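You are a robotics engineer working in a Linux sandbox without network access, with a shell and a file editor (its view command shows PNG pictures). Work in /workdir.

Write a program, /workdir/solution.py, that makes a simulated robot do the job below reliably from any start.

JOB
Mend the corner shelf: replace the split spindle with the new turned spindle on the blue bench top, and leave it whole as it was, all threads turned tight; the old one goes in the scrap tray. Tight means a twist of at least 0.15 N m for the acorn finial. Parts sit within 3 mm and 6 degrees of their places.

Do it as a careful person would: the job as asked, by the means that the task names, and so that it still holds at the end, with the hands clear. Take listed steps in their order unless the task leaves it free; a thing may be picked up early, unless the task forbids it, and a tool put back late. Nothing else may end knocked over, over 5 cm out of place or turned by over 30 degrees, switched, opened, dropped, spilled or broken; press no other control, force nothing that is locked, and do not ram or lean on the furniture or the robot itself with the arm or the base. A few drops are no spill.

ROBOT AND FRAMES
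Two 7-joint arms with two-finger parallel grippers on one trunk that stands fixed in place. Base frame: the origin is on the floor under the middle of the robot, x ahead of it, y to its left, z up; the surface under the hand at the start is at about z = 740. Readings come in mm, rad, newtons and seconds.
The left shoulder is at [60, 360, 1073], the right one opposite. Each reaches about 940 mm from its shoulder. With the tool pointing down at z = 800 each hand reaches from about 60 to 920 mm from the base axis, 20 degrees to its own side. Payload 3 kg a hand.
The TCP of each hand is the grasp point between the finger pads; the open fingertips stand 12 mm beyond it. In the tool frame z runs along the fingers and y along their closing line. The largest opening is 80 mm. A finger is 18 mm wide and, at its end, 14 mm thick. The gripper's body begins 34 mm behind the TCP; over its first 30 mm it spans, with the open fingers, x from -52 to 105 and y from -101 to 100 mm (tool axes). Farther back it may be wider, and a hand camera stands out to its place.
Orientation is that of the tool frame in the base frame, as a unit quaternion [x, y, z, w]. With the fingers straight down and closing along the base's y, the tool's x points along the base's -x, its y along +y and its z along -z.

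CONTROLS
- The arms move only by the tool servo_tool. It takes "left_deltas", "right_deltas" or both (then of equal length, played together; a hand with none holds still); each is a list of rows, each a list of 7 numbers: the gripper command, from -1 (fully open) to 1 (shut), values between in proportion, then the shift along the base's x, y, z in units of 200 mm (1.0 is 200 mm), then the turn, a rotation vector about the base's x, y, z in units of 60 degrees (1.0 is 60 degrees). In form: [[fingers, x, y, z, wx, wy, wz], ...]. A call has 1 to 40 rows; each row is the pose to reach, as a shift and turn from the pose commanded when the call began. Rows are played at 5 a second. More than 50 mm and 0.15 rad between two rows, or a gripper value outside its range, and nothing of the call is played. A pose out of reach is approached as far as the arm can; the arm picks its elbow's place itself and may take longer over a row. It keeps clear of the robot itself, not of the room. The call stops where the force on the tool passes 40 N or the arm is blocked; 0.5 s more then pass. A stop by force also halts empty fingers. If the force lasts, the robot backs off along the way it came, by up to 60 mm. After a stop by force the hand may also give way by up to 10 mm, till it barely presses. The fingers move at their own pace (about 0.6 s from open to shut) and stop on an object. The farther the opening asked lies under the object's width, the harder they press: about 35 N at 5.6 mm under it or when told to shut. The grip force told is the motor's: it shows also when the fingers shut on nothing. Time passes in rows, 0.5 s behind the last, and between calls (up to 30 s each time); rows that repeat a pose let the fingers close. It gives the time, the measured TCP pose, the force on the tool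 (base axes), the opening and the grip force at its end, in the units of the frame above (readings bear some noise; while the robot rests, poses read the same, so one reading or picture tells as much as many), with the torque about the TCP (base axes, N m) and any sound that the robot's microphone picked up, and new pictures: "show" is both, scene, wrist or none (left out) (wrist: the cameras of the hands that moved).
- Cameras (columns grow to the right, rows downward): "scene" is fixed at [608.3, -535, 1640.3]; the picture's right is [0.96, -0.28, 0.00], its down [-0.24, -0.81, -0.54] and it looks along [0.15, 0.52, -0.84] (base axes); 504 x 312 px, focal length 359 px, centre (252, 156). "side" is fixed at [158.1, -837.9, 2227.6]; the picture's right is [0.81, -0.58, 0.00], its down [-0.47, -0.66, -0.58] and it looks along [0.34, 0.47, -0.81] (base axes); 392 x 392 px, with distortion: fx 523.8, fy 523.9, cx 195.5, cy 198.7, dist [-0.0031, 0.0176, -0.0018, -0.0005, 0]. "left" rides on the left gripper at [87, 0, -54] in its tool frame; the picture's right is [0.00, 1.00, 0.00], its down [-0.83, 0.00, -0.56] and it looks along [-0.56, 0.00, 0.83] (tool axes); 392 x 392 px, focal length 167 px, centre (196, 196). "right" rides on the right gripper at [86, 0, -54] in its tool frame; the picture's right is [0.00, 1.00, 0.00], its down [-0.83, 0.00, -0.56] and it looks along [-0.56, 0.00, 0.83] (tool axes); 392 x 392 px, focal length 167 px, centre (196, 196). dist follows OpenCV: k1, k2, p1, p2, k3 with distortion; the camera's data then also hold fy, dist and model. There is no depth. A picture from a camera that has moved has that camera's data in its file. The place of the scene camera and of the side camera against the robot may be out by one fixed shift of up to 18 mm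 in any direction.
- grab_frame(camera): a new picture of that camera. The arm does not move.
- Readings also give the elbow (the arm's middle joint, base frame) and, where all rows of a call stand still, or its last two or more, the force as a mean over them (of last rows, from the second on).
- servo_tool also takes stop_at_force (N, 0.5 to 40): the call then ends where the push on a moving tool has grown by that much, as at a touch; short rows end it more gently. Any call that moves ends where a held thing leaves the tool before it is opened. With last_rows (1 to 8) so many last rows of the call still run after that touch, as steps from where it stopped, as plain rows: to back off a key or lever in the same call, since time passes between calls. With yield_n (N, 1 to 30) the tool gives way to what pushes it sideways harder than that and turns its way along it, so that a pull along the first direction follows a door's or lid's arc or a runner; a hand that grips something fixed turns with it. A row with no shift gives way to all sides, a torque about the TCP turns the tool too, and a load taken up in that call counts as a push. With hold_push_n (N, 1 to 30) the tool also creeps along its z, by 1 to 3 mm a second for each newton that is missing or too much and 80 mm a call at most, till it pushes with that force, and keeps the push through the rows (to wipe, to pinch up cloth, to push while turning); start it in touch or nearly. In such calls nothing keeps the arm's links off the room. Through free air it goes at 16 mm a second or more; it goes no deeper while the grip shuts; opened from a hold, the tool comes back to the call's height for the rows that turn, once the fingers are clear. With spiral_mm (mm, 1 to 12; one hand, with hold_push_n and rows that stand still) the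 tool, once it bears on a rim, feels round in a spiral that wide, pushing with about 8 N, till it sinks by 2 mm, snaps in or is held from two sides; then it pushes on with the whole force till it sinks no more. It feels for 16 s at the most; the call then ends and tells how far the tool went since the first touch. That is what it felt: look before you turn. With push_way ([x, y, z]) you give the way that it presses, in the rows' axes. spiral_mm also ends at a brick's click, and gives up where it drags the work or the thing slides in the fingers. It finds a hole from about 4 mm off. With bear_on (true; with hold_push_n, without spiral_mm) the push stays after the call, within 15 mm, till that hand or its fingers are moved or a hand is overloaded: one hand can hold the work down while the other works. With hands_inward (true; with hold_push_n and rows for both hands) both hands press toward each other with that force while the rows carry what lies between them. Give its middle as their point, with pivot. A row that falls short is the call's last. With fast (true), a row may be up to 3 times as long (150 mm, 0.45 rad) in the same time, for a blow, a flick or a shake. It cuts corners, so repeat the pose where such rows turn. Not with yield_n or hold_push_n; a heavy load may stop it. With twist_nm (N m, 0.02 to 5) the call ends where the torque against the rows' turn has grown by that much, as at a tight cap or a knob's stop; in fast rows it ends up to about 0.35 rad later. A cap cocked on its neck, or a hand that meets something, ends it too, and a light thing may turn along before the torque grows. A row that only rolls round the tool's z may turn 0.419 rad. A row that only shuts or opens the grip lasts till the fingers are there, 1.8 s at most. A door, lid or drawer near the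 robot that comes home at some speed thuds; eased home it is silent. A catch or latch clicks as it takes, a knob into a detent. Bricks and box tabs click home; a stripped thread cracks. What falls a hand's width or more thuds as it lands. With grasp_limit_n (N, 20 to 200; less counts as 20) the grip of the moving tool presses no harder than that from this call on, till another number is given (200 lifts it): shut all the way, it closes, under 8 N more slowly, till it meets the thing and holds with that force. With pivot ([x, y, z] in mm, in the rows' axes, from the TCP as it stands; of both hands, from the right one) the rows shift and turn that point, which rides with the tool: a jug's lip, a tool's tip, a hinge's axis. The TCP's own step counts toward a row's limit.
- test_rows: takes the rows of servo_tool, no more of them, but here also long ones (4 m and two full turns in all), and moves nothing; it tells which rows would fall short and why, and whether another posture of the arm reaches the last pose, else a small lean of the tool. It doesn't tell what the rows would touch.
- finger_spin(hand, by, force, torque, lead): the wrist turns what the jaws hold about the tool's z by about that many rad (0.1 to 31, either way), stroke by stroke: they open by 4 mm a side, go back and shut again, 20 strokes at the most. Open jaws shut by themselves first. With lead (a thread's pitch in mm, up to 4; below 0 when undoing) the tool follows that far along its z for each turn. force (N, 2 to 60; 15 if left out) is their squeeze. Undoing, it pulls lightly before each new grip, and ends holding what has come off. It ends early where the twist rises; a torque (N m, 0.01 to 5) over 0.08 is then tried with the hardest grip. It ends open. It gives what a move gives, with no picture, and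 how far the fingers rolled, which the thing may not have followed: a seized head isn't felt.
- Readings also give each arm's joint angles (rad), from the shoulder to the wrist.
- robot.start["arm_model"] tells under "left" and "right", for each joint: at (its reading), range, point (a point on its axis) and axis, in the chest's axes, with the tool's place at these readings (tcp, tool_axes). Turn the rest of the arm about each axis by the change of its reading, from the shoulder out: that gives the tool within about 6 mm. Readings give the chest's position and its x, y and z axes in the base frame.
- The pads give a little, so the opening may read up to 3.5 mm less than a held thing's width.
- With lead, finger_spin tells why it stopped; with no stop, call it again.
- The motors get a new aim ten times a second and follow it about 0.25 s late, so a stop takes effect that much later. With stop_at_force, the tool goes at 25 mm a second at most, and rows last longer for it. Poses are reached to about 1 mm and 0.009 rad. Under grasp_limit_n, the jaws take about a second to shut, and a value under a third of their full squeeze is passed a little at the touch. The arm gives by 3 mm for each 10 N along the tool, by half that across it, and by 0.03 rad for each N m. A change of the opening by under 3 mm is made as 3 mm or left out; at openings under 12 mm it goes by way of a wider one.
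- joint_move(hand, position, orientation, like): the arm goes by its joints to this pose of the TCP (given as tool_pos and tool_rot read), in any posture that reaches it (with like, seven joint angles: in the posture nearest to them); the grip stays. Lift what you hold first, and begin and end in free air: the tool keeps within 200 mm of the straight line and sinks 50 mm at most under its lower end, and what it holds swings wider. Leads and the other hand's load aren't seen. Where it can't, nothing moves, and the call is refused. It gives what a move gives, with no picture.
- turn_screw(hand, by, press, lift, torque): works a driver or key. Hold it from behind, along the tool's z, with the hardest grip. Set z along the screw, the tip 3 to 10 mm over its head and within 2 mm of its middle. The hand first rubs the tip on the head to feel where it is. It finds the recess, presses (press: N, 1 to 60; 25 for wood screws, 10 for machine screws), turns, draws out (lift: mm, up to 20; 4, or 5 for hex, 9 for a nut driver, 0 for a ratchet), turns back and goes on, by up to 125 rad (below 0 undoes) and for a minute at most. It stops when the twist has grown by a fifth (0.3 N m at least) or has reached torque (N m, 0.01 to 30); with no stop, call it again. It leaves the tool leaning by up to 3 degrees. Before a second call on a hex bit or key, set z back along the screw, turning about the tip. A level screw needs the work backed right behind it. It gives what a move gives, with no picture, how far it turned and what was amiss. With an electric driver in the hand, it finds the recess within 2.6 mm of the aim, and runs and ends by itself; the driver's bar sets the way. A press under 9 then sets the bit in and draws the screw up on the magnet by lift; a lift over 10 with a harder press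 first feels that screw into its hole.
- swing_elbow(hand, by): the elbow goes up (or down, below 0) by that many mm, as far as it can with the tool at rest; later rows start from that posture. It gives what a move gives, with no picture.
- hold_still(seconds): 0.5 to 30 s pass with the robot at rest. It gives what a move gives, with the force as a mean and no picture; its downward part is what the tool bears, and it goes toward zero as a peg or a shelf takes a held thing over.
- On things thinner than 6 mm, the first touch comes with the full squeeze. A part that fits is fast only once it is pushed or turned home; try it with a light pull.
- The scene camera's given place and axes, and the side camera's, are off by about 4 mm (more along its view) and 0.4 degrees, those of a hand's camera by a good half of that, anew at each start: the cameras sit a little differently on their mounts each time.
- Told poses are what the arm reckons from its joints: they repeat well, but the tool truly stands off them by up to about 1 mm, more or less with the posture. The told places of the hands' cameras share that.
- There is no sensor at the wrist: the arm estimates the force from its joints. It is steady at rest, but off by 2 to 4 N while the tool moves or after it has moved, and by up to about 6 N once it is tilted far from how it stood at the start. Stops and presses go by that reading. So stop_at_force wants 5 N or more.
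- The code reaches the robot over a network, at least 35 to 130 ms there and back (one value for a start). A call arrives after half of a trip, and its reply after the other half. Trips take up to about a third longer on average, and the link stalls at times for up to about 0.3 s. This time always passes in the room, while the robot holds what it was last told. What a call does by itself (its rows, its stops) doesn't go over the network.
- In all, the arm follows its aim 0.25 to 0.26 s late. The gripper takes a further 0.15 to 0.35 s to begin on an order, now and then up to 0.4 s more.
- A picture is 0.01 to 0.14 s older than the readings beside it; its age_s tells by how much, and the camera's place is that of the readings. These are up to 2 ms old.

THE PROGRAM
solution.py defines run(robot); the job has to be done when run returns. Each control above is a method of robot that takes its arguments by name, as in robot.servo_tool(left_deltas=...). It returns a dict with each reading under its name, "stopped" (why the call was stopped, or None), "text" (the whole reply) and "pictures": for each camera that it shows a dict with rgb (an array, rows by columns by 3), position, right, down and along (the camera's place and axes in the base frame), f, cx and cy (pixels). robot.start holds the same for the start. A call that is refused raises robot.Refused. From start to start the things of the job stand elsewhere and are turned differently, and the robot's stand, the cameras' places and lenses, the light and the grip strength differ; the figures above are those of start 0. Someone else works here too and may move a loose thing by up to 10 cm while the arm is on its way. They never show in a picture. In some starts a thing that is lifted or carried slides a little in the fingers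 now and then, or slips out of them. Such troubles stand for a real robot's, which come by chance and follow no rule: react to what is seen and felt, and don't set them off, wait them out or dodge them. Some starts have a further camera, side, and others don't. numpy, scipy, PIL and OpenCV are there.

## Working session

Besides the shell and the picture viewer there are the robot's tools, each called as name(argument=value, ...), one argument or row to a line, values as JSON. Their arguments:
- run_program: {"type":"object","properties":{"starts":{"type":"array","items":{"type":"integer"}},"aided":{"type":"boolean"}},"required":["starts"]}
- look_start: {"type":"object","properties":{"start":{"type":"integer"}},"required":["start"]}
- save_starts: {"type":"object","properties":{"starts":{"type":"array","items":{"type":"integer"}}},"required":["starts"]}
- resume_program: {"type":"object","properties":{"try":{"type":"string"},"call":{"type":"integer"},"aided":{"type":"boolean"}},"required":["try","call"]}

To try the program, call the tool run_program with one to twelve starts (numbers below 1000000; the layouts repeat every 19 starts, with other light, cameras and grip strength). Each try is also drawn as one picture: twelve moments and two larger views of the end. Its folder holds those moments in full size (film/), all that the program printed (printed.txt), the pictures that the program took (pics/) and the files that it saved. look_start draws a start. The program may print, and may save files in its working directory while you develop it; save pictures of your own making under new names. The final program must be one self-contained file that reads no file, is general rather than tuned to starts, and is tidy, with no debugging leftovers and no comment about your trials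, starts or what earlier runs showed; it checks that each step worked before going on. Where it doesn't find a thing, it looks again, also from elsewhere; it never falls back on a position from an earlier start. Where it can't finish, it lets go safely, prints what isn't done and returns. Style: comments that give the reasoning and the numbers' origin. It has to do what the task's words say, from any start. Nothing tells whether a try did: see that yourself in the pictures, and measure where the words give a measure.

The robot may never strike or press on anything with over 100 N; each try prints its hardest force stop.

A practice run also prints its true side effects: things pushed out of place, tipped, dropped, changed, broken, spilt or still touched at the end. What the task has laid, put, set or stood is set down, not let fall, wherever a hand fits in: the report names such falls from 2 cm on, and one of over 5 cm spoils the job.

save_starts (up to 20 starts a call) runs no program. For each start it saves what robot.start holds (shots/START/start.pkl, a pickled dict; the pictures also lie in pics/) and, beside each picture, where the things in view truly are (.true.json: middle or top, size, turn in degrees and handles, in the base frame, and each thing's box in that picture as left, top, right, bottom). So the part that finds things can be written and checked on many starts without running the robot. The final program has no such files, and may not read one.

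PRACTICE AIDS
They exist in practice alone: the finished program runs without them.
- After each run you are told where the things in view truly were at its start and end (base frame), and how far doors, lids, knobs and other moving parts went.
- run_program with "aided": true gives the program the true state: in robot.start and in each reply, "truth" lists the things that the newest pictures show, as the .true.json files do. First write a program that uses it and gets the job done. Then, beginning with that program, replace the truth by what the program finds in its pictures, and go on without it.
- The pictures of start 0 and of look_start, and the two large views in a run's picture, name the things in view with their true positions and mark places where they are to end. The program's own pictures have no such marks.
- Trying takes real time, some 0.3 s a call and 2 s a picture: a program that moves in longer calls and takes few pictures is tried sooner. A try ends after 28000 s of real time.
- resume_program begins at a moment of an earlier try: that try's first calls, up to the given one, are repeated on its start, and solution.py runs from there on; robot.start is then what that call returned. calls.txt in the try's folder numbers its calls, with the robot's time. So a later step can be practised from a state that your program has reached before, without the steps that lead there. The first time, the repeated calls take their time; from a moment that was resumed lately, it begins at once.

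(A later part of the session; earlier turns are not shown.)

```bash
cd /workdir && cat src/d_job.py
```

```text
# ------------------------------------------------------------------- the job
YAWS = np.radians(np.arange(0, 360, 10))
TIPPING = -0.82             # the lean at which the back of the hand all but touches the bench
STOOPING = 0.55             # the lean at which its camera does
LAYING = -0.61              # the lean at which its back clears the tray's rim
TIGHT = 0.15                # N m, as the job asks
CELL = 5.0
XS, YS = np.arange(150, 1100, CELL), np.arange(-900, 600, CELL)
# Spots to look at that between them show all the bench in reach.
OUTLOOKS = list(np.array([(620, -150), (620, 200), (500, -480), (400, -150), (780, -400)]))
SCRAP, SLIDE_BACK = "put the split spindle in the tray", "leave the shelf where it stood"


def on_chart(cells, points):
    indices = [(points[..., 0] - XS[0]) / CELL, (points[..., 1] - YS[0]) / CELL]
    return map_coordinates(cells, indices, order=0, mode="nearest")


def covered(picture, things):
    """The cells of the chart that things hide in a picture."""
    looks = cv2.dilate(picture.draw(pieces_of(things)), np.ones((9, 9), np.uint8))
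    return picture.from_above(looks, XS, YS, BENCH) > 0


def largest_patch(cells):
    _, labels = cv2.connectedComponents(cells.astype(np.uint8), connectivity=4)
    return (labels == np.bincount(labels[cells > 0], minlength=1).argmax()).astype(np.uint8)


def outline_of(cells, gap):
    return spaced(cv2.convexHull(np.argwhere(cells))[:, 0] * CELL + [XS[0], YS[0]], gap)[0]


def distance(points, spots):
    """The least distance in plan."""
    return cKDTree(points[:, :2]).query(spots)[0].min()


def low_hold(part, spine, along, yaw, lean):
    """A hold on a fallen part, with the fingers' lowest corner 2 mm over what it lies on."""
    _, width, height, rounding = part.core
    depth = rounding + width * abs(spine[2, 1]) + height * abs(spine[2, 2])
    corner = 12 * np.cos(lean) + 9 * abs(np.sin(lean))      # a finger ends 12 mm past the TCP and is 18 mm wide
    return raised(tool_pose(moved(spine, (along, 0, 0)), yaw, lean), corner + 2 - depth)


def holds(part, frame):
    """The holds to carry a part that stands at frame, or else to bring it a step nearer to standing.

    A lying part is taken by its neck with the hand leaning far back; leaning forward then stands it on
    its foot. A rail that was stood on end so is taken again from its top side and laid down the same way.
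    """
    spine = frame @ part.spine
    if not isinstance(part, Rail):
        if frame[2, 2] > 0.9:
            return [tool_pose(moved(frame, (0, 0, part.hold)), yaw) for yaw in YAWS]
    elif frame[2, 2] > 0.9:         # 6 mm off its middle, the camera sees a stud hole
        return [frame @ pose(yaw=yaw) @ tool_pose((-6, 0, part.hold), 0) for yaw in (0, np.pi)]
    elif spine[2, 0] > 0.9:
        return [spine @ low_hold(part, pose(), part.neck, 0, TIPPING)]
    return [low_hold(part, spine, part.neck, heading(spine[:, 0]), TIPPING)]


def makeshift_holds(part):
    """Any holds that get a part out of a tight spot."""
    spine = part.pose @ part.spine
    yaws = [heading(spine[:, 0]) + yaw for yaw in YAWS
            if abs(np.cos(yaw)) > 0.9 or abs(spine[2, 0]) > 0.7 or isinstance(part, Finial)]
    stations = np.linspace(-1, 1, part.neck // 4 | 1) * part.neck * 1.35
    grips = list(itertools.product(stations, yaws))
    if isinstance(part, Spindle):
        grips += [(0, heading(spine[:, 0]) + yaw) for yaw in (-np.pi / 2, np.pi / 2)]
    return [low_hold(part, spine, *grip, lean) for grip in grips for lean in (0, -0.4, 0.4, -0.75)]


def opening_for(part, tool):
    """A part that is taken by its ends needs the fingers wider apart."""
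    across = abs(tool[:3, 1] @ (part.pose @ part.spine)[:3, 0])
    return min(80, max(part.width + PLAY, (across > 0.5) * 2 * (part.core[0] * across + part.core[3] + 8)))


class Job:
    def __init__(self, robot):
        self.robot, self.hand, self.idle = robot, Hand(robot, "right"), Hand(robot, "left")
        self.shelf, self.block = Thing("shelf", BOARD, BOARD_FACE), Thing("block", BLOCK, BLOCK_FACE)
        self.tray = Thing("tray", TRAY)
        self.spindles = [Spindle("spindle", SPINDLE, self.shelf, pose(*xy, BOARD_TOP - TENON)) for xy in SOCKETS]
        self.new, self.old = Spindle("new spindle", SPINDLE, self.block, BLOCK_HOLES[0]), None
        self.new.fitted = False
        self.rails = [Rail("lower rail", LOWER_RAIL, self.shelf, pose(SPAN / 2, 0, RAIL_SEAT), RAIL_FACE),
                      Rail("upper rail", UPPER_RAIL, self.shelf, pose(0, SPAN / 2, RAIL_SEAT, np.pi / 2), RAIL_FACE)]
        self.finials = [Finial(f"{name} finial", FINIAL, self.shelf, pose(*xy, RAIL_TOP))
                        for name, xy in zip(("first", "corner", "third"), POSTS)]
        self.things = [self.shelf, self.block, self.tray, self.new] + self.spindles + self.rails + self.finials
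        self.bare = np.full((len(XS), len(YS)), -1)     # 1 for bare bench, 0 for anything else, -1 where unseen
        self.room = np.zeros(self.bare.shape)           # how far it is to anything but bare bench
        self.leaflet = self.rim = NO_POINTS
        self.blocked = []                               # poses that the hand couldn't get down to
        self.dragged = np.zeros(2)

    # ---- knowing where things are
    def scene(self, root):
        """The pieces of a thing and its parts, in its own frame, and all other pieces in the room's."""
        body = root.shape + [piece for t in self.things if t.base is root for piece in placed(t.shape, t.place)]
        others = [t for t in self.things if root not in (t, t.root)]
        held = pieces_of(t for t in others if t.base is self.hand)
        return body, pieces_of(t for t in others if t.base is not self.hand) + [(HIDDEN, points) for _, points in held]

    def obstacles(self, but=()):
        standing = [t for t in self.things if t.base is not self.hand and t not in but]
        return np.vstack([bulk(standing), self.leaflet, self.rim])

    def look_from(self, tool):
        """A picture from that pose, or from as near to it as the arm's reach and the leaflet allow."""
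        tool = self.hand.nearest(tool)
        sheet = self.leaflet[self.leaflet[:, 2] > tool[2, 3]]
        for _ in range(20):
            if distance(sheet, [tool[:2, 3]]) < 125:
                tool = self.hand.nearest(pose(-10) @ tool)
        with suppress(NoRoom):
            self.travel(self.aloft(tool))
        return self.hand.look()

    def look_down(self, spot, height, turn=0.0):
        """A picture with a spot of the bench near its middle; the camera sits 87 mm back, 54 mm up and looks ahead."""
        yaw = heading(spot - self.hand.shoulder[:2]) + turn
        return self.look_from(pose(*spot, BENCH, yaw) @ tool_pose((87 - 0.55 * (height + 54), 0, height), 0))

    def seek(self, thing):
        """Look for the shelf, the block or the tray from high up: where it last was, then all over the bench."""
        body, others = self.scene(thing)
        spots = [] if thing.place is None else [middle(placed(body, thing.place))]
        for turn, spot in itertools.product((0, 0.8), spots + OUTLOOKS):
            for _ in range(2):          # a find at the picture's side is checked in the middle of another
                picture = self.look_down(spot, 400, turn)
                place, match = search(body, picture, spot, others)
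                if match < PLAUSIBLE:
                    break
                aimed, spot = spot, middle(placed(body, place))
                if np.linalg.norm(spot - aimed) < 80:
                    thing.place = place
                    return picture
        raise Failed(f"the {thing.name} can't be found")

    def ground(self):
        """A function that gives the height of the bench, board or block under points; past the rim it is sky-high."""
        heights = np.full(self.bare.shape, 1e4)
        for points in (self.rim, moved(self.shelf.pose, BOARD_FACE), moved(self.block.pose, BLOCK_FACE)):
            cells = np.round((points[:, 1::-1] - [YS[0], XS[0]]) / CELL).astype(np.int32)
            cv2.fillConvexPoly(heights, cv2.convexHull(cells), BENCH if points is self.rim else points[0, 2])
        return partial(on_chart, cv2.erode(heights, np.ones((3, 3), np.uint8)))

    def look_round(self, spot, height):
        """Pictures of a spot from four sides. What falls may shift other things, so those near it are placed afresh."""
        turns = np.radians([-90, 0, 90, 180])[::1 if self.hand.polar(self.hand.pose)[3] < 0 else -1]
        pictures = [self.look_down(spot, height, turn) for turn in turns]
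        for thing in self.things:
            if not thing.base and not thing.lost and np.linalg.norm(middle(pieces_of([thing])) - spot) < 250:
                body, others = self.scene(thing)
                place, match = fit(body, thing.pose, pictures, others)
                if match > SURE:
                    thing.place = place
        for picture in pictures:
            self.chart(picture)
        return pictures

    def find(self, part):
        """Hunt for a part round where it last was, then all over the bench. Only a find from close by counts."""
        part.lose("is lost")
        self.hand.go(self.aloft(self.hand.pose), 25)
        self.hand.fingers(80)
        berths = [(self.shelf, part.seat)] + [(self.block, hole) for hole in BLOCK_HOLES if isinstance(part, Spindle)]
        last = (part.pose @ part.spine)[:2, 3]
        heights = (330, 150) if isinstance(part, Rail) else (150, 330)      # a rail may stick up into the hand's way
        for spot, height in [(last, height) for height in heights] + [(spot, 330) for spot in OUTLOOKS]:
            for _ in range(3):
                pictures = self.look_round(spot, height)
                likely = [part.pose] + [base.pose @ berth for base, berth in berths]
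                place, match = hunt(part, pictures, spot, height, self.scene(part)[1], self.ground(), likely)
                if match < PLAUSIBLE:
                    break
                part.place, aimed, spot = place, spot, (place @ part.spine)[:2, 3]
                if height == 150 and np.linalg.norm(spot - aimed) < 70:
                    return self.note_find(part, berths, pictures)
                height = 150
        raise Failed(f"the {part.name} can't be found")

    def note_find(self, part, berths, pictures):
        """A lost part may have dropped straight back into a berth. It was also charted as something strange."""
        part.lost = False
        for base, berth in berths:
            off = inv(base.pose @ berth) @ part.pose
            if np.linalg.norm(off[:3, 3] * [1, 1, 0.3]) < 3 and off[2, 2] > 0.995:
                part.base, part.place = base, berth if off[2, 3] < 2 else berth @ off
        self.bare[np.any([covered(picture, [part]) for picture in pictures], axis=0)] = -1
        for picture in pictures:
            self.chart(picture)

    def chart(self, picture):
        """Note where the picture shows bare bench, and so where its rim, 35 mm high, runs.

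        What known things cover counts as bare till it is seen: they are kept track of.
        """
        known = covered(picture, self.things)
        bench = picture.from_above(cv2.medianBlur(picture.bench, 5), XS, YS, BENCH, unseen=-100)
        self.bare[known & (self.bare < 0)] = 1
        self.bare = np.where(known | (bench < 0), self.bare, bench > 0.5)
        top = largest_patch(self.bare > 0)      # the floor beyond the rim has the same colour
        self.room = CELL * cv2.distanceTransform(top, cv2.DIST_L2, 5)
        self.rim = np.array([(x, y, BENCH + z) for x, y in outline_of(top, 10) for z in (15, 35)])

    def survey(self):
        self.idle.retire()
        pictures = [self.seek(thing) for thing in (self.shelf, self.tray, self.block)]
        for picture in pictures + [self.look_down(np.array([440, -440]), 400)]:
            self.chart(picture)
        # All else on the bench is the leaflet behind the work, 270 mm high and leaning back by 20 degrees.
        strange = (self.bare == 0) & (self.ground()(np.dstack(np.meshgrid(XS, YS, indexing="ij"))) == BENCH)
        strange = cv2.morphologyEx(strange.astype(np.uint8), cv2.MORPH_OPEN, np.ones((7, 7), np.uint8))
        if strange.any():
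            foot = outline_of(largest_patch(strange), 15)
            self.leaflet = np.array([(x + 0.36 * z, y, BENCH + z) for x, y in foot for z in range(0, 280, 20)])

    def measure_shelf(self):
        """Look at both rows from both sides. The first such views also show where the camera truly sits on the hand."""
        hand = self.hand
        views = [((SPAN / 2, 30, 152), -np.pi / 2), ((30, SPAN / 2, 152), np.pi),
                 ((SPAN / 2, 10, 170), np.pi / 2), ((10, SPAN / 2, 170), 0)]
        views = sorted((self.shelf.pose @ tool_pose(*view) for view in views), key=lambda view: hand.polar(view)[3],
                       reverse=bool(hand.polar(hand.pose)[3] > 0))
        self.put_away()
        hand.go(self.aloft(hand.pose), 25)
        hand.fingers(80)
        pictures = [self.look_from(view) for view in views]
        body, others = self.scene(self.shelf)
        mount = hand.mount.copy()
        place, match = fit(body, self.shelf.pose, pictures, others, calibrate=not hand.calibrated)
        if match < (0.5 if hand.calibrated else 0.65):      # later on, a loose rail may lie on it
            hand.mount[:] = mount
            self.seek(self.shelf)
            raise Failed("the views of the shelf don't agree")
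        self.shelf.place, hand.calibrated = place, True
        return pictures

    def find_split(self):
        self.make_room()
        pictures = self.measure_shelf()
        above = pieces_of(self.rails + self.finials)
        marks = [max(blemish(picture, spindle.pose, above) for picture in pictures) for spindle in self.spindles]
        if max(marks) <= 2 * sorted(marks)[-2]:
            raise Failed("no spindle stands out as split")
        self.old = self.spindles.pop(np.argmax(marks))
        self.old.name, self.new.seat = "split spindle", self.old.seat
        self.spindles.append(self.new)

    def check_load(self, picture):
        """Measure how the load sits in the fingers, as it may have slid; gives the match."""
        hand, part = self.hand, self.hand.load
        others = self.scene(part)[1]
        x, _, z, _ = (part.place @ part.spine)[:, 0]
        axes = hand.pose @ pose(pitch=np.arctan2(x, z))     # z along the part, y from pad to pad
        rail = isinstance(part, Rail)
        freedom = np.array([2, 1, 2, 0.005, 0.05, 0] if rail else [0.3, 1, 2, 0, 0.015, 0])
        found, match = fit(part.shape, part.pose, [picture], others, freedom / 2, axes, reaches=(4, 4, 3, 2.5))
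        if match < 0.8:
            for along, down in itertools.product((-4, 0, 4) if rail else [0], range(-4, 13, 2)):
                start = raised(axes @ pose(z=along) @ inv(axes) @ part.pose, -down)
                other, better = fit(part.shape, start, [picture], others, freedom, axes)
< truncated lines 269-533 >
...ace.T[:3, :3]:
            if abs(axis[2]) > 0.9:      # what stands nearly square on the bench rocks till it does
                part.place = swing(hand.pose[:3, 3], axis * np.sign(axis[2]), (0, 0, 1)) @ part.place
        part.place = raised(part.place, BENCH - bulk([part])[:, 2].min())

    def insert(self, base, seat, depth):
        """Lower a spindle into its socket, or a rail over its studs and tenons; these guide it for depth mm."""
        hand, part = self.hand, self.hand.load

        def plan():
            frame = base.pose @ seat
            frames = [frame] if isinstance(part, Rail) else [pose(*frame[:3, 3], yaw) for yaw in YAWS]
            return self.best([f @ inv(part.place) for f in frames], part.width + PLAY)
        for _ in range(2):
            target = self.approach(base, plan, depth + 8, placed(SOCKET * isinstance(part, Spindle), seat))
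            hand.settle(raised(target, depth + 8))
            caught = np.inf
            while 3.5 < (height := hand.feel_down(target[2, 3] - 2, 2, tries=1) - target[2, 3]) < caught - 3:
                caught = height         # on a rim, a stud, a tenon or the half lap's shoulder
                hand.wiggle()
            if height <= 3.5:
                hand.let_go()
                part.base, part.place = base, seat
                return
            hand.go(raised(hand.pose, depth + 8 - height), 5)
        raise Failed(f"the {part.name} doesn't go home")

    def put_away(self):
        """A spindle stands only in a hole: one of the block's or, at a pinch, its own socket."""
        part = self.hand.load
        holes = [hole for hole in BLOCK_HOLES if all(t.place is not hole for t in self.things)]
        if isinstance(part, Spindle) and part.place[2, 2] < -0.55 and holes:
            self.insert(self.block, holes[0], TENON)
        elif isinstance(part, Spindle) and -0.98 < part.place[2, 2] < -0.55:
            self.insert(self.shelf, part.seat, TENON)
        elif part:
            self.park()

    def fetch(self, part):
        """Get a part upright into the hand; a fallen one is put down and taken anew till it is."""
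        for _ in range(6):
            if self.hand.load is part and part.place[2, 2] < -0.98 and abs(part.place[0, 3]) < 15:
                return
            self.put_away()
            self.pick(part)
        raise Failed(f"the {part.name} can't be stood up")

    # ---- moving the whole shelf
    def make_room(self, avoid=None):
        """Slide the shelf, as little as will do, to where the hand can work on it; with avoid, 50 mm away from it."""
        def slack(shift):
            posts = moved(self.shelf.pose, [(*xy, 0) for xy in POSTS])[:, :2] + shift
            reaches = np.linalg.norm(posts - self.hand.shoulder[:2], axis=1)
            slacks = [765 - reaches.max(), reaches.min() - 335, distance(sheet, posts) - 118]
            if avoid is not None:
                slacks.append(distance(avoid, outline + shift) - distance(avoid, outline) - 40)
            return min(slacks)
        # Turning a finial swings the camera round at 107 mm, 150 mm over the bench.
        sheet = self.leaflet[self.leaflet[:, 2] > BENCH + 130]
        outline = moved(self.shelf.pose, BOARD[0][1])[:, :2]
        if slack(np.zeros(2)) >= 0:
            return
        self.put_away()
        others = np.vstack([points_of(self.scene(self.shelf)[1]), self.leaflet])
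        berth = min(20, distance(others, outline) - 1)
        for shift in sorted(itertools.product(range(-200, 201, 5), repeat=2), key=np.linalg.norm):
            if slack(shift) >= 10:
                swept = np.vstack([outline + share * np.array(shift) for share in np.linspace(0.2, 1, 5)])
                if distance(others, swept) >= berth and on_chart(self.room, swept).min() > 0:
                    return self.drag(np.array(shift, float))
        self.seek(self.shelf)
        raise Failed("there is no place to slide the shelf to")

    def drag(self, shift):
        """Slide the shelf by a rail, held where the palm and the camera fit between the finials, or else by a post."""
        def plan():
            tools = [rail.pose @ pose(yaw=yaw) @ tool_pose((28, 0, rail.hold), 0)
                     for rail in self.rails if rail.base is self.shelf for yaw in (0, np.pi)]
            tools = tools or [self.shelf.pose @ tool_pose((*xy, RAIL_SEAT), yaw) for xy in POSTS for yaw in YAWS]
            return self.best([tool for tool in tools if hand.spare_reach(pose(*shift) @ tool) > 0], opening)
        hand, opening = self.hand, Rail.width + PLAY
        self.straddle(self.shelf, plan)
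        if not hand.grip(22, Rail.width):
            raise Failed("the shelf isn't between the fingers")
        hand.go(pose(*shift) @ hand.pose, 6)
        self.shelf.place = pose(*shift) @ self.shelf.place
        self.dragged += shift
        hand.fingers(opening)

    def slide_back(self):
        if self.dragged.any():
            self.drag(-self.dragged)

    # ---- taking apart
    def wound(self, frame, way):
        """The hold on a finial that stands at frame, with the wrist wound back for a stroke that way."""
        distance, bearing, z, _, _ = self.hand.polar(raised(frame, Finial.hold))
        return self.hand.from_polar(distance, bearing, z, -way * STROKE / 2, 0)

    def unscrew(self, finial):
        """Turn a finial up to its stud's tip, 1 mm to the turn; the thread lets go a turn before that."""
        hand = self.hand
        self.straddle(finial, lambda: self.wound(finial.pose, 1))
        if not hand.grip(finial.width, finial.width):
            raise finial.lose("isn't between the fingers")
        finial.fitted, rise = False, STROKE / (2 * np.pi)
        hand.loosen()
        hand.roll_to_end(1)
        count = max(2, round((STUD_TOP - finial.place[2, 3]) / rise))
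        for k in range(count):
            hand.stroke(1, keep=k == count - 1)
            finial.place = raised(finial.place, rise)

    def covering(self, part):
        """The parts that hold a part on the shelf, topmost first."""
        stack = self.finials + self.rails[::-1] + [part]
        return [t for t in stack[:stack.index(part)] if t.base is self.shelf and not isinstance(part, Finial)]

    def take_off(self, part):
        for part in self.covering(part) * (part.base is self.shelf) + [part]:
            self.make_room()
            self.fetch(part)
            self.put_away()

    def in_tray(self, picture):
        """Whether the picture shows wood on the tray's floor; a spindle covers 900 square mm."""
        floor = moved(self.tray.pose, [(x, y, 10) for x in range(-64, 65, 2) for y in range(-44, 45, 2)])
        return 4 * picture.read(picture.wood * ~picture.hidden, picture.project(floor)).sum() > 300

    def lay_in_tray(self):
        """The hand can't lean far in the tray, so the spindle's foot is set on its floor and the rest is laid over."""
        def plan():
            return self.best([pose(*self.tray.pose[:3, 3], yaw) @ tool_pose((x, 0, 33), 0, LAYING)
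                              for yaw in YAWS for x in (16, 26)], Spindle.width + PLAY)
        hand = self.hand
        end = self.approach(self.tray, plan, 100)
        length = self.old.place[2, 3]
        foot = pose(*end[:2, 3], BENCH + 6, yaw_of(end)) @ pose(-np.sqrt(length ** 2 - 27 ** 2))
        arc = [foot @ tool_pose((length * np.sin(a), 0, length * np.cos(a)), 0, LAYING)
               for a in np.linspace(-LAYING, np.arccos(27 / length), 8)]
        hand.go(raised(arc[0], 8), 20)
        now = hand.pose
        hand.play([(0, (p - now)[:3, 3], (0, 0, 0)) for p in arc], grasp_limit_n=20, stop_at_force=15)
        hand.let_go()
        hand.go(raised(hand.pose, 100), 25)
        if not self.in_tray(hand.look()):
            raise self.old.lose("doesn't show in the tray")

    def scrap(self):
        if not (self.old.lost and self.in_tray(self.look_down(self.tray.pose[:2, 3], 250))):
            self.make_room()
            self.fetch(self.old)
            self.lay_in_tray()
        self.things.remove(self.old)

    # ---- putting together
    def unfitted(self):
        return [part for part in self.spindles + self.rails + self.finials if not part.fitted]

    def put_on(self, part):
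        for other in self.covering(part):
            self.take_off(other)
        self.make_room()
        if isinstance(part, Rail) and not part.lost:
            self.inspect()
        if part is self.unfitted()[0] and not (isinstance(part, Finial) and part.base is self.shelf):
            self.fetch(part)
        if part is not self.unfitted()[0]:      # others are missing, or had to come off to get at it
            return self.put_away()
        if isinstance(part, Spindle):
            self.insert(self.shelf, part.seat, TENON)
        elif isinstance(part, Rail):
            self.seat_rail(part)
        else:
            self.screw_on(part)
        part.fitted = True

    def seat_rail(self, rail):
        """Put a rail on, then press on it with the fingertips, whose height tells that it is home."""
        hand = self.hand
        self.insert(self.shelf, rail.seat, STUD_TOP - RAIL_SEAT)
        home = BENCH + RAIL_TOP + 12
        hand.go(raised(hand.pose, 26), 15)
        hand.fingers(0)
        height = hand.feel_down(home - 3, 2) - home
        hand.go(raised(hand.pose, 10), 10)      # the fingers mustn't scrape over it when they open
        if height > 2.5:
            raise rail.lose("doesn't sit down on its posts")

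    def screw_on(self, finial):
        def plan():
            seat = self.shelf.pose @ finial.seat
            tool = self.wound(seat, -1)
            return pose(*(seat - tool @ finial.place)[:3, 3]) @ tool
        hand = self.hand
        if finial.base is self.shelf:
            self.straddle(finial, lambda: self.wound(finial.pose, -1))
            finial.threaded = True
        else:
            # From any lower, the stud's tip would mirror the finial and be hard to see.
            target = self.approach(self.shelf, plan, 48, placed(STUD, finial.seat))
            hand.go(raised(target, 22), 10)
            hand.settle(raised(target, 22))
            hand.roll_to_end(-1)
            hand.feel_down(target[2, 3] + STUD_TOP - RAIL_TOP - 1.5, 2)
            hand.unload()
            finial.base, finial.place, finial.threaded = self.shelf, finial.seat, True
            # Six quick strokes stay half a turn short of the seat; the rest is felt for.
            for _ in range(6):
                hand.stroke(-1)
        self.tighten(finial)
        finial.place = finial.seat
        self.check_seated(finial)

    def tighten(self, finial):
        """Turn till the wrist feels 0.2 N m. That reading may be 0.1 N m out, so three nips follow."""
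        hand = self.hand
        if not hand.grip(finial.width, finial.width):
            raise finial.lose("isn't on its stud")
        for _ in range(4):
            if hand.call("finger_spin", hand=hand.side, by=12, force=15, torque=0.2, lead=1):
                break
        hand.fingers(finial.width + PLAY)
        if np.mean([hand.nip() for _ in range(3)]) < TIGHT:
            raise Failed(f"the {finial.name} doesn't get tight")

    def check_seated(self, finial):
        """A finial that is tight well over its rail has jammed, and comes off again."""
        picture, others = self.hand.look(), self.scene(finial)[1]
        freedom = np.array([0.5, 0.5, 3, 0, 0, 0])
        finds = [fit(finial.shape, raised(finial.pose, height), [picture], others, freedom) for height in (0, 5)]
        found, match = max(finds, key=lambda find: find[1])
        height = (found - finial.pose)[2, 3]
        if match > SURE and height > 4:         # one view tells height only roughly
            finial.place = raised(finial.seat, height)
            self.pick(finial)
            raise Failed(f"the {finial.name} jammed {height:.0f} mm over its seat")

    def inspect(self):
        """See that every fitted part is in its place. Parts look alike, so only one at a time counts as lost."""
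        pictures = self.measure_shelf()
        for part in (part for part in self.spindles + self.rails + self.finials if part.fitted):
            others = self.scene(part)[1]
            _, match = fit(part.shape, part.pose, pictures, others, ON_BENCH / 8, reaches=(3, 2.5))
            # In a rail's shadow little of a spindle's outline may show, but its colour still does.
            if match < PLAUSIBLE and filled(pieces_of([part]), pictures, others) < 0.75:
                print(part.lose("is missing from the shelf"))
                return

    def steps(self):
        yield "find the shelf, the new spindle and the tray", self.survey
        yield "tell which spindle is split", self.find_split
        while parts := self.covering(self.old):
            yield f"take off the {parts[0].name}", partial(self.take_off, parts[0])
        yield SCRAP, self.scrap
        for _ in range(20):
            if parts := self.unfitted():
                yield f"fit the {parts[0].name}", partial(self.put_on, parts[0])
                if not self.unfitted():
                    yield "look the shelf over", self.inspect
        yield SLIDE_BACK, self.slide_back

    def attempt(self, what, step):
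        """Each step starts from how things stand, so it can simply be tried again."""
        for _ in range(6):
            try:
                if not self.hand.load and not self.hand.opening:
                    self.hand.let_go()
                self.unwind()
                step()
                return True
            except (Failed, self.robot.Refused) as trouble:
                print(f"Trying to {what}: {trouble}")
        return False

    def release(self):
        """Lower the load on to whatever is under it."""
        self.hand.feel_down(BENCH + 14)
        self.hand.let_go()

    def retire(self):
        self.hand.go(self.aloft(self.hand.pose), 25)
        with suppress(NoRoom):      # a joint at its end may bar the straight way
            self.travel(tool_pose((540, -360, 1140), 0))
        self.hand.retire()

    def unwind(self):
        """Turning and leaning wind the third and fifth joints towards their ends, which shortens the arm's reach."""
        joints = np.abs(self.hand.reading("joint angles"))
        if joints[2] > 1.2 or joints[4] > 2:
            self.retire()


def run(robot):
    job = Job(robot)
    failed = next((what for what, step in job.steps() if not job.attempt(what, step)), None)
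    if not job.attempt("put away what the hand holds", job.put_away):
        job.attempt("let go", job.release)
    job.attempt("clear the hand away", job.retire)
    undone = [failed] * bool(failed) + [SCRAP] * (job.old in [None, *job.things])
    undone += [f"fit the {part.name}" for part in [job.new, *job.unfitted()] if not part.fitted]
    undone += [SLIDE_BACK] * bool(job.dragged.any())
    print("Not done: " + "; ".join(dict.fromkeys(undone)) if undone else "The shelf is mended.")
```

```bash
cd /workdir && sed -n 268,535p src/d_job.py
```

```text
                other, better = fit(part.shape, start, [picture], others, freedom, axes)
                better -= 0.02 * gap(other @ part.spine, part.pose @ part.spine)    # a slide needs good evidence
                if better > match:
                    found, match = other, better
        if match > 0.55:
            part.place = inv(hand.pose) @ found
        return match

    # ---- getting about
    def aloft(self, tool):
        """The pose, raised till the fingertips, the camera and the load pass 12 mm over everything."""
        low, load = [(0, 0, 12), (97, 0, -45)], self.hand.load
        if load:        # it may yet slide down as far as the fingertips
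            low = np.vstack([low, points_of(placed(load.shape, load.place)) + (0, 0, 14)])
        tops = [BENCH, *points_of(pieces_of(t for t in self.things if t is not load))[:, 2]]
        # A lost part may be as tall as it last was, and on the board.
        tops += [BENCH + BOARD_TOP + np.ptp(points_of(placed(t.shape, t.pose))[:, 2]) for t in self.things if t.lost]
        return raised(tool, max(0, max(tops) + 12 - moved(tool, low)[:, 2].min()))

    def route(self, near, far):
        """The poses that a load passes between one near the shelf and one farther off, where it is turned.

        The way avoids the shelf's inner corner, which the hand can't reach into: small parts go
        round the outside of the gallery, rails along their own line.
        """
        def stop(spot):
            reach, bearing, _, _, _ = hand.polar(shelf @ pose(*spot))
            _, begun, z, roll, lean = hand.polar(near)
            return hand.from_polar(reach, bearing, max(z, far[2, 3]), np.clip(roll + begun - bearing, -2.7, 2.7), lean)

        def cost(spots):
            line = np.vstack([np.linspace(a, b, 40) for a, b in zip([first, *spots], [*spots, last])])
            inside = (line.min(1) > 5 - out) * (1 - ramp(np.linalg.norm(line, axis=1), 170, 220))
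            return np.linalg.norm(np.diff(line, axis=0), axis=1) @ (1 + 20 * inside[1:]) + 30 * len(spots)
        hand, shelf, out = self.hand, self.shelf.pose, 0 if isinstance(self.hand.load, Rail) else 20
        first, last = (moved(inv(shelf), tool[:3, 3])[:2] for tool in (near, far))
        spots = {(x, -out)[::way] for x in (-out, SPAN / 2, SPAN + 25) for way in (1, -1)} | {(185, 185)}
        spots = [s for s in sorted(spots) if hand.spare_reach(stop(s)) > 0 and clearance(stop(s), 30, self.leaflet) > 8]
        way = min((way for count in range(4) for way in itertools.permutations(spots, count)), key=cost)
        return [stop(spot) for spot in way] + [hand.within(stop(last), 690)] * bool(twist(near, far) > 0.5)

    def travel(self, target):
        """Go up, across and down."""
        hand = self.hand
        start, end = self.aloft(hand.pose), self.aloft(target)
        hand.go(start, 25)
        if hand.load and gap(start, end) > 30:
            centre = self.shelf.pose @ pose(60, 60)
            leaving = gap(start, centre) < gap(end, centre)
            for stop in self.route(start, end) if leaving else self.route(end, start)[::-1]:
                hand.go(stop)
        hand.go(end)
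        hand.go(target, 25)

    def merit(self, tool, opening, points):
        """Above 0 if the hand can come down to a pose; higher with room round it, reach to spare and a short way."""
        hand = self.hand
        reach = hand.spare_reach(tool)
        if sum(gap(tool, other) < 15 and twist(tool, other) < 0.3 for other in self.blocked) > 1:
            return 0
        near = points[np.linalg.norm(points - tool[:3, 3], axis=1) < 220]
        room = reach > 0 and min(clearance(raised(tool, height), opening, near) for height in (0, 25, 50))
        roll = abs(hand.polar(tool)[3] - hand.polar(hand.pose)[3])
        way = twist(tool, hand.pose) / 2 + roll + min(np.hypot(*(tool - hand.pose)[:2, 3]), 10) / 20
        return (room > 0.4) * (20 + min(room, 10) + min(reach, 24) / 4 - way)

    def best(self, tools, opening=None, part=None):
        """The pose of most merit, with the fingers that far open, or as far as the part needs."""
        tools = [self.hand.from_polar(*self.hand.polar(tool)) for tool in tools]    # this levels the jaws
        points = self.obstacles()
        merits = [self.merit(tool, opening or opening_for(part, tool), points) for tool in tools]
        if not any(merits):
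            raise NoRoom("the hand has no room or reach for that")
        return tools[np.argmax(merits)]

    def approach(self, thing, plan, height, marks=()):
        """Come to hover height over plan(), a pose that depends on where the thing is; gives that pose.

        Someone may have moved the thing, so it is looked at from a safe height first, then from close by.
        """
        hand = self.hand
        least = 0.6 if thing.root in (self.tray, self.shelf) else SURE      # one shines, the other is full of shadows
        for tries in range(8):
            hover = raised(plan(), height)
            if tries and np.hypot(*(hover - hand.pose)[:2, 3]) < 10 and twist(hover, hand.pose) < 0.2:
                hand.go(hover, 25)
            else:
                self.travel(self.aloft(hover))
            picture, root = hand.look(), thing.root
            body, others = self.scene(root)
            place, match = fit(body, root.pose, [picture], others, calibrate=not hand.calibrated)
            if isinstance(hand.load, Rail):     # it hides its own row, so the shelf was measured beforehand
                if match < PLAUSIBLE or gap(place, root.pose) > 5:
                    raise Failed("the shelf isn't where it was")
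            elif match >= least:
                root.place = place
                for mark in placed(marks, place):
                    root.place = pinpoint(mark, picture) @ place
            elif least > PLAUSIBLE or not isinstance(root, Part):   # a part just found on the board may show poorly
                (self.find if isinstance(root, Part) else self.seek)(root)
                least = PLAUSIBLE
                continue
            if hand.load:
                self.check_load(picture)
            aim = plan()
            if gap(raised(aim, height), hand.pose) < 5 and twist(aim, hand.pose) < 0.05:
                return aim
        raise Failed(f"the {thing.name} can't be made out")

    def straddle(self, thing, plan):
        """Bring the open fingers down round a thing."""
        hand = self.hand
        target = self.approach(thing, plan, 48)
        hand.fingers(opening_for(thing, target) if isinstance(thing, Part) else Rail.width + PLAY)
        hand.go(raised(target, 48))
        if hand.feel_down(target[2, 3]) > target[2, 3] + 4:
            self.blocked.append(target)
            raise Failed(f"the fingers met something on their way to the {thing.name}")
        hand.settle(target)

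    # ---- taking and putting
    def pick(self, part):
        def plan():
            tools = holds(part, part.pose)
            if isinstance(part, Rail) and part.pose[2, 2] > 0.9:        # the same hold has to reach the shelf
                fittings = holds(part, self.shelf.pose @ part.seat)
                tools = [tool for tool, fitting in zip(tools, fittings) if self.hand.spare_reach(fitting) > 5]
            try:
                return self.best(tools, part=part)
            except NoRoom:
                return self.best(makeshift_holds(part), part=part)
        # A loose rail that is moved along its length at the last moment still gets caught, but in the wrong place.
        least = SURE * (isinstance(part, Rail) and not part.base and not part.lost)
        if part.lost:
            self.find(part)
            self.unwind()
        try:
            plan()
        except NoRoom:
            self.unblock(part)
        if part.threaded and part.base is self.shelf:       # a finial that only rests on its stud's tip lifts off
            self.unscrew(part)
        else:
            self.straddle(part, plan)
        self.lift(part, least)

    def unblock(self, part):
        """Make way to a fallen part: move as few other parts as will do, or slide the shelf off, or else push it."""
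        def clear(tool, points):
            return self.merit(tool, opening_for(part, tool), points)
        loose = {t: bulk([t]) for t in self.things if isinstance(t, Part) and t is not part}
        fixed, around = self.obstacles(loose), self.obstacles([*loose, self.shelf])
        tools = [tool for tool in makeshift_holds(part) if clear(tool, around)]
        ways = [[t for t in loose if not clear(tool, loose[t])] for tool in tools if clear(tool, fixed)]
        if ways:
            for blocker in min(ways, key=len):
                self.take_off(blocker)
        elif tools and self.ground()((part.pose @ part.spine)[None, :3, 3]) == BENCH:
            self.make_room(bulk([part]))
        else:
            self.shove(part)
        self.find(part)

    def shove(self, part):
        """Push a fallen part by one end, with the shut fingers 2 mm over the ground, to where it has most room."""
        hand, spine, points = self.hand, part.pose @ part.spine, self.obstacles([part])
        half, floor = moved(inv(spine), bulk([part]))[:, 0].max(), self.ground()(spine[None, :3, 3])[0]
        pushes = []
        for end, turn, side, way in itertools.product((1, -1), np.radians(range(-40, 41, 10)), (-7, 0, 7), (1, -1)):
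            line = pose(*moved(spine, (-end * half, 0, 0))[:2], floor, heading(end * spine[:, 0]) + turn)
            path = [line @ tool_pose((x, side, 14), way * np.pi / 2) for x in range(-24, 60, 16)]
            if all(self.merit(tool, 0, points) for tool in path):
                room = distance(points[points[:, 2] > floor + 5], moved(line, [(56 + half, 0, 0)])[:, :2])
                pushes.append((min(room, 45) - 20 * abs(turn) - abs(side), path))     # a glancing push slips off
        if not pushes:
            raise NoRoom(f"the hand can't get at the {part.name}")
        start, *path = max(pushes, key=lambda push: push[0])[1]
        self.travel(raised(start, 48))
        hand.fingers(0)
        if hand.feel_down(start[2, 3]) < start[2, 3] + 4:
            hand.play([(0, (tool - start)[:3, 3], (0, 0, 0)) for tool in path], stop_at_force=10)
        else:
            self.blocked.append(start)

    def lift(self, part, least):
        """Draw a part straight up, slowly while studs or a socket guide it.

        The shelf has to stay behind, and the part has to show in the fingers with at least that match.
        """
        hand, shelf = self.hand, self.shelf
        place = inv(shelf.pose) @ part.pose
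        hand.take(part)
        hand.go(raised(hand.pose, 12), 5)
        picture = hand.look()
        if gap(place, part.seat) < 10:
            body, others = self.scene(shelf)
            found, match = fit(body, raised(shelf.pose, 3), [picture], others, ANYHOW * [1, 1, 2, 0.2, 0.2, 0.2])
            if match > 0.5 and ((found - shelf.pose) @ place)[2, 3] > 9:    # one view tells height only roughly
                hand.go(raised(hand.pose, -12), 3)
                hand.let_go()
                part.base, part.place, part.threaded = shelf, place, isinstance(part, Finial)
                raise Failed(f"the {part.name} still holds on to the shelf")
        if self.check_load(picture) < least:
            self.set_down(raised(hand.pose, -12))
            raise part.lose("doesn't sit in the fingers as it should")
        hand.go(raised(hand.pose, 20), 8)

    def resting_lean(self):
        """The lean at which to put the load down: upright if the hold allows, else on end or as it lay."""
        hand, part = self.hand, self.hand.load
        x, y, z, _ = part.place[:, 2]
        if abs(y) < 0.5 and z < -0.55:
            return min(np.arctan2(-x, -z), STOOPING)
        x, _, z, _ = (part.place @ part.spine)[:, 0]
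        if isinstance(part, Rail) and z < -0.55:
            return np.arctan2(-x, -z)
        lean = hand.polar(hand.pose)[4]
        ahead, _, up = tool_pose((0, 0, 0), 0, lean)[:3, :3] @ (x, 0, z)
        return np.clip(lean - ahead * up, TIPPING, STOOPING)

    def free_spots(self, lean):
        """Poses of the hand that put its load on bare bench, the best first."""
        hand, part, points = self.hand, self.hand.load, self.obstacles()
        frame = tool_pose((0, 0, 0), 0, lean) @ part.place
        held = points_of(placed(part.shape, frame))
        grid = np.array([spot for spot in itertools.product(XS[::5], YS[::5], YAWS[::3])
                         if 380 < np.hypot(*(hand.shoulder[:2] - spot[:2])) < 690])
        spots, ways = grid[:, :2], np.column_stack([np.cos(grid[:, 2]), np.sin(grid[:, 2])])
        feet = spots[:, None] + ways[:, None] * np.linspace(held[:, 0].min() + 7, held[:, 0].max() - 7, 12)[:, None]
        # Open fingers reach 45 mm out; the palm 107 mm, and it comes down to 46 mm over the bench.
        spare = np.min([on_chart(self.room, feet).min(1) - 45, cKDTree(points[:, :2]).query(feet)[0].min(1) - 60,
                        cKDTree(points[points[:, 2] > BENCH + 42, :2]).query(spots)[0] - 125], axis=0)
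        # The way should be short, but what isn't upright yet may roll or topple, and wants more room.
        way = np.linalg.norm(spots - middle(pieces_of([self.shelf])), axis=1)
        order = np.argsort(way - 20 * np.minimum(spare, 50) * (frame[2, 2] < 0.99), kind="stable")
        return [tool_pose((x, y, BENCH - held[:, 2].min()), yaw, lean) for x, y, yaw in grid[order[spare[order] > 0]]]

    def park(self):
        """Put the load on a spot where it can be taken again, and that a last look shows to be bare."""
        hand, part, points = self.hand, self.hand.load, self.obstacles()

        def easy(tool, spare):
            return hand.spare_reach(tool) > spare and self.merit(tool, part.width + PLAY, points)
        for _ in range(4):
            lean = self.resting_lean()
            spots = (tool for spare in (50, 25) for tool in self.free_spots(lean)
                     if easy(tool, spare) and any(easy(hold, spare) for hold in holds(part, tool @ part.place)))
            target = self.best(itertools.islice(spots, 8), part.width + PLAY)
            self.travel(self.aloft(target))
            picture = hand.look()
            self.check_load(picture)
            self.chart(picture)
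            if any(np.allclose(target[:2], spot[:2]) for spot in self.free_spots(lean)):
                target = tool_pose(target[:3, 3], yaw_of(target), self.resting_lean())
                foot = points_of(placed(part.shape, target @ part.place))[:, 2].min()
                return self.set_down(raised(target, BENCH - foot))
        raise Failed(f"there is no free spot for the {part.name}")

    def set_down(self, target):
        """Lower the load till it touches, and let go. It may hang lower than thought, by the fingertips' length."""
        hand, part = self.hand, self.hand.load
        hand.go(raised(target, min(20, gap(hand.pose, target))), 20)
        if hand.feel_down(target[2, 3] - 1.5, 2) > target[2, 3] + 15:
            raise Failed(f"something is in the way of the {part.name}")
        hand.let_go()
        for axis in part.place.T[:3, :3]:
            if abs(axis[2]) > 0.9:      # what stands nearly square on the bench rocks till it does
                part.place = swing(hand.pose[:3, 3], axis * np.sign(axis[2]), (0, 0, 1)) @ part.place
```

```bash
cd /workdir && grep -v "fit@" runs/072_start713/out.txt | cut -c1-200 | sed -n '/STEP 6/,$p' | head -90; ls runs/072_start713 runs/072_start713/film
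```

```text
STEP 6 call 121 real 420: take off the upper rail
   .122 351s r 6 [399.3, 199.8, 866.2] q3 0.883 q7 -1.66 F [-0.8, 0.4, -1.5] w 46.5 0.1  
   .123 352s r 2 [400.8, 200.6, 869.8] q3 0.887 q7 -1.663 F [-1.1, 0.9, -2.9] w 46.5 0.1  
   .124 354s r 9 [590.3, 26.2, 884.0] q3 0.73 q7 -1.182 F [-1.0, 0.1, -0.1] w 46.5 0.1  
   .126 355s r 1 [590.5, 26.4, 884.1] q3 0.73 q7 -1.182 F [-0.8, 0.5, -0.1] w 46.5 0.1 {'grasp_limit_n': 200} 
   .127 358s r 10 [589.8, 26.7, 836.4] q3 0.672 q7 -1.152 F [1.0, 1.2, -0.5] w 46.5 0.0 {'stop_at_force': 6} 
   .128 359s r 2 [589.4, 27.9, 835.1] q3 0.672 q7 -1.15 F [0.5, 1.0, 0.3] w 46.5 0.1  
   .129 360s r 2 [589.3, 27.9, 835.9] q3 0.672 q7 -1.15 F [0.6, 1.2, -0.7] w 46.5 0.1  
ARMED 6 107.971834001253
   .130 362s r 1 [588.8, 27.4, 836.2] q3 0.677 q7 -1.157 F [0.1, 1.1, -1.4] w 23.9 41.1 {'grasp_limit_n': 200} 
   .131 363s r 4 [589.0, 27.5, 848.1] q3 0.689 q7 -1.164 F [0.1, 0.6, -2.8] w 23.9 42.0  
  inhand@132 upper gallery rail [-4.  -0.3  7.1] tilt 0
   .133 365s r 4 [588.9, 27.6, 868.4] q3 0.712 q7 -1.178 F [-0.4, -0.3, -2.8] w 23.9 42.0  
   .134 366s r 2 [588.9, 27.3, 886.6] q3 0.73 q7 -1.19 F [-1.5, 0.1, -2.2] w 23.9 41.8  
   .135 368s r 6 [635.0, -35.6, 886.7] q3 0.709 q7 -1.316 F [-0.7, 1.2, -2.2] w 31.9 0.1  heard: thud, thud
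FORCED DROP upper rail [635.  -35.6 886.7]
   .136 369s r 1 [635.0, -35.6, 886.7] q3 0.709 q7 -1.316 F [-1.0, 1.2, -2.1] w 0.0 32.8 {'grasp_limit_n': 200} 
PRINT Trying to take off the upper rail: the upper rail slipped out of the fingers
   .137 370s r 1 [635.0, -35.6, 886.7] q3 0.709 q7 -1.316 F [-1.1, 1.3, -2.0] w 22.0 0.1 {'grasp_limit_n': 200} 
   .138 372s r 1 [635.0, -35.6, 886.7] q3 0.709 q7 -1.316 F [-1.0, 1.3, -2.2] w 79.6 0.0 {'grasp_limit_n': 200} 
   .139 375s r 13 [693.9, 3.2, 1069.9] q3 0.972 q7 -2.857 F [-1.7, 1.2, -1.5] w 79.6 0.1  
   .141 378s r 13 [694.8, -140.6, 1070.6] q3 0.817 q7 -1.531 F [-0.3, 2.0, -0.9] w 79.6 0.0  
   .143 382s r 13 [524.2, -94.2, 1069.5] q3 0.766 q7 -0.031 F [-0.1, 0.0, -1.3] w 79.6 0.1  
   .145 385s r 13 [570.9, 75.8, 1070.1] q3 0.654 q7 1.932 F [-0.4, -2.6, -1.4] w 79.6 0.1  
  hunt@140 upper rail 0.92 [721.94  42.76 739.97 -51.82] err (array([ 0.  ,  0.22, -0.17]), 'tilt', 9.8, 0) 14s
   .147 397s r 7 [696.6, 53.4, 889.4] q3 0.501 q7 1.803 F [-1.8, 1.0, -0.4] w 79.6 0.1  
   .149 401s r 13 [700.7, 27.7, 891.1] q3 0.752 q7 0.305 F [-1.1, 0.6, -1.0] w 79.6 0.0  
   .151 404s r 13 [723.0, 11.6, 889.4] q3 0.913 q7 -1.269 F [-1.8, 1.0, -0.7] w 79.6 0.0  
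   .153 407s r 13 [709.6, 32.2, 890.2] q3 1.075 q7 -2.749 F [-1.6, -0.1, -0.6] w 79.6 0.0  
  hunt@148 upper rail 0.96 [720.14  41.51 740.07 -51.82] err (array([-0.88, -0.28,  0.06]), 'tilt', 2.1, 0) 10s
   .155 419s r 12 [723.1, 37.2, 869.0] q3 0.899 q7 -1.386 F [-0.4, -0.4, 0.1] w 79.6 0.1  
   .157 420s r 4 [723.5, 35.9, 803.9] q3 0.876 q7 -1.382 F [0.5, 0.8, -0.5] w 79.6 0.1  
   .159 421s r 1 [723.5, 35.9, 803.9] q3 0.876 q7 -1.382 F [0.4, 0.8, -0.5] w 45.5 0.2 {'grasp_limit_n': 200} 
   .160 424s r 10 [723.3, 36.1, 756.1] q3 0.834 q7 -1.395 F [-2.2, 0.2, -0.4] w 45.5 0.4 {'stop_at_force': 6} 
   .161 425s r 2 [724.7, 36.7, 756.0] q3 0.834 q7 -1.4 F [-2.6, -0.7, -0.6] w 45.5 0.0  
   .162 426s r 2 [723.2, 36.4, 756.3] q3 0.833 q7 -1.395 F [-1.4, -0.4, -1.4] w 45.5 0.0  
   .163 427s r 2 [723.7, 37.0, 756.2] q3 0.829 q7 -1.389 F [-1.9, -0.1, -0.9] w 45.5 0.0  
   .164 432s r 1 [723.4, 36.1, 756.6] q3 0.829 q7 -1.388 F [-0.7, 0.9, -2.5] w 26.8 41.9 {'grasp_limit_n': 200} 
   .165 434s r 4 [723.0, 36.2, 767.3] q3 0.834 q7 -1.384 F [0.1, 0.4, -3.3] w 26.8 42.2  
  inhand@166 upper gallery rail [-3.3  1.2  7.3] tilt 0
   .167 435s r 4 [723.5, 36.8, 787.3] q3 0.841 q7 -1.382 F [0.5, -0.2, -2.8] w 26.8 41.5  
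   .168 437s r 6 [723.5, 36.6, 887.5] q3 0.927 q7 -1.379 F [-0.6, 0.3, -2.8] w 26.8 42.0  
   .169 441s r 14 [499.7, -325.5, 886.9] q3 1.463 q7 -1.429 F [-0.4, 1.0, -2.5] w 26.8 42.3  
  inhand@170 upper gallery rail [-3.6  1.1  6.9] tilt 0
   .171 444s r 3 [525.3, -374.7, 887.2] q3 1.379 q7 -1.525 F [-0.9, -0.4, -4.1] w 26.8 42.1  
  inhand@172 upper gallery rail [-4.1  1.5  7.2] tilt 0
   .173 447s r 3 [549.7, -425.2, 887.6] q3 1.304 q7 -1.62 F [-1.5, 1.4, -3.2] w 26.8 42.2  
  inhand@174 upper gallery rail [-3.3  1.3  7.6] tilt 0
   .175 449s r 4 [449.9, -449.8, 887.0] q3 1.627 q7 -1.686 F [-0.6, -0.8, -3.4] w 26.8 42.2  
  inhand@176 upper gallery rail [-3.9  1.1  7. ] tilt 0
PRINT Trying to take off the upper rail: there is no free spot for the upper rail
   .177 452s r 9 [540.6, -359.3, 1139.8] q3 2.098 q7 -1.684 F [-0.4, -0.7, -3.5] w 26.8 42.2  
   .178 456s r 17 [540.0, -360.8, 1139.8] q3 2.389 q7 0.204 F [-0.2, -1.1, -1.6] w 26.8 41.8  
   .179 461s r 0 [540.3, -360.0, 1139.5] q3 -0.215 q7 0.047 F [-0.7, 1.6, -2.5] w 26.8 42.2 {'position': [540, np.float64(-360.0), 1140], 'orientation': [0, 1, 0, 0], 'like': [0, -0.5, 0, 2.3, 0, 1.2,
   .180 463s r 0 [369.6, -360.0, 1199.7] q3 -0.002 q7 0.0 F [0.1, 1.3, -3.1] w 26.8 42.1 {'position': [370, np.float64(-360.0), 1200], 'orientation': [0, 1, 0, 0], 'like': [0, -0.5, 0, 2.3, 0, 1.2, 0]
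   .181 465s r 9 [370.3, -359.9, 1199.7] q3 0.19 q7 0.883 F [-0.4, 1.3, -1.2] w 26.8 42.4  
   .182 468s r 11 [474.1, -525.3, 886.5] q3 0.068 q7 0.661 F [-0.3, -0.2, -2.7] w 26.8 42.3  
  inhand@183 upper gallery rail [-3.8  1.2  7.5] tilt 0
   .184 470s r 4 [450.9, -450.1, 888.1] q3 0.14 q7 0.792 F [-0.5, -0.9, -2.5] w 26.8 42.1  
  inhand@185 upper gallery rail [-4.1  1.2  7.1] tilt 0
   .186 472s r 4 [549.8, -399.3, 887.7] q3 0.197 q7 0.997 F [-1.0, -1.2, -3.1] w 26.8 41.9  
  inhand@187 upper gallery rail [-4.   1.4  6.7] tilt 0
   .188 474s r 6 [699.9, -501.4, 887.2] q3 0.155 q7 0.892 F [-1.6, 0.7, -3.2] w 26.8 42.2  
   .189 476s r 5 [700.4, -499.1, 888.3] q3 0.236 q7 0.415 F [0.0, -0.5, -3.2] w 26.8 42.0  
  inhand@190 upper gallery rail [-3.6  1.   7.3] tilt 0
PRINT Trying to take off the upper rail: there is no free spot for the upper rail
PRINT Trying to take off the upper rail: the hand has no room or reach for that
PRINT Trying to take off the upper rail: the hand has no room or reach for that
PRINT Trying to take off the upper rail: the hand has no room or reach for that
STEP 7 call 190 real 615: put away what the hand holds
PRINT Trying to put away what the hand holds: the hand has no room or reach for that
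PRINT Trying to put away what the hand holds: the hand has no room or reach for that
PRINT Trying to put away what the hand holds: the hand has no room or reach for that
PRINT Trying to put away what the hand holds: the hand has no room or reach for that
PRINT Trying to put away what the hand holds: the hand has no room or reach for that
PRINT Trying to put away what the hand holds: the hand has no room or reach for that
STEP 8 call 190 real 616: let go
   .191 485s r 27 [700.6, -499.0, 756.5] q3 0.169 q7 0.445 F [-0.8, 0.4, 0.2] w 26.8 41.8 {'stop_at_force': 6} stopped in row 27 (right hand): the force on the tool changed by as much as was asked; th
   .192 486s r 1 [700.6, -499.0, 756.4] q3 0.169 q7 0.445 F [-0.8, 0.3, 0.4] w 48.8 0.0 {'grasp_limit_n': 200} 
STEP 9 call 192 real 635: clear the hand away
   .193 488s r 6 [700.2, -499.1, 869.3] q3 0.202 q7 0.41 F [-0.8, 0.2, -2.3] w 48.8 0.1  
   .194 490s r 10 [539.6, -360.2, 1139.5] q3 0.323 q7 -0.072 F [-0.1, -0.5, -0.7] w 48.8 0.1  
   .195 492s r 0 [539.9, -360.4, 1139.9] q3 -0.22 q7 0.044 F [-0.3, 1.3, -1.0] w 48.8 0.0 {'position': [540, np.float64(-360.0), 1140], 'orientation': [0, 1, 0, 0], 'like': [0, -0.5, 0, 2.3, 0, 1.2, 0
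   .196 494s r 0 [369.8, -360.2, 1199.4] q3 0.0 q7 -0.002 F [-0.8, 1.5, -0.9] w 48.8 0.0 {'position': [370, np.float64(-360.0), 1200], 'orientation': [0, 1, 0, 0], 'like': [0, -0.5, 0, 2.3, 0, 1.2, 0]
PRINT Not done: take off the upper rail; put the split spindle in the tray; fit the new spindle; fit the upper rail; fit the first finial; fit the corner finial; fit the third finial
runs/072_start713:
calls.txt
film
film.png
fits.pkl
hunts.pkl
log.pkl
out.txt
pics
printed.txt
solution.py
state1.pkl
state2.pkl
state3.pkl
state4.pkl
state5.pkl
state6.pkl
state7.pkl
state8.pkl
state9.pkl

runs/072_start713/film:
00_0s.png
01_22s.png
02_43s.png
03_68s.png
04_100s.png
05_129s.png
06_159s.png
07_218s.png
08_277s.png
09_345s.png
10_407s.png
11_494s.png
```

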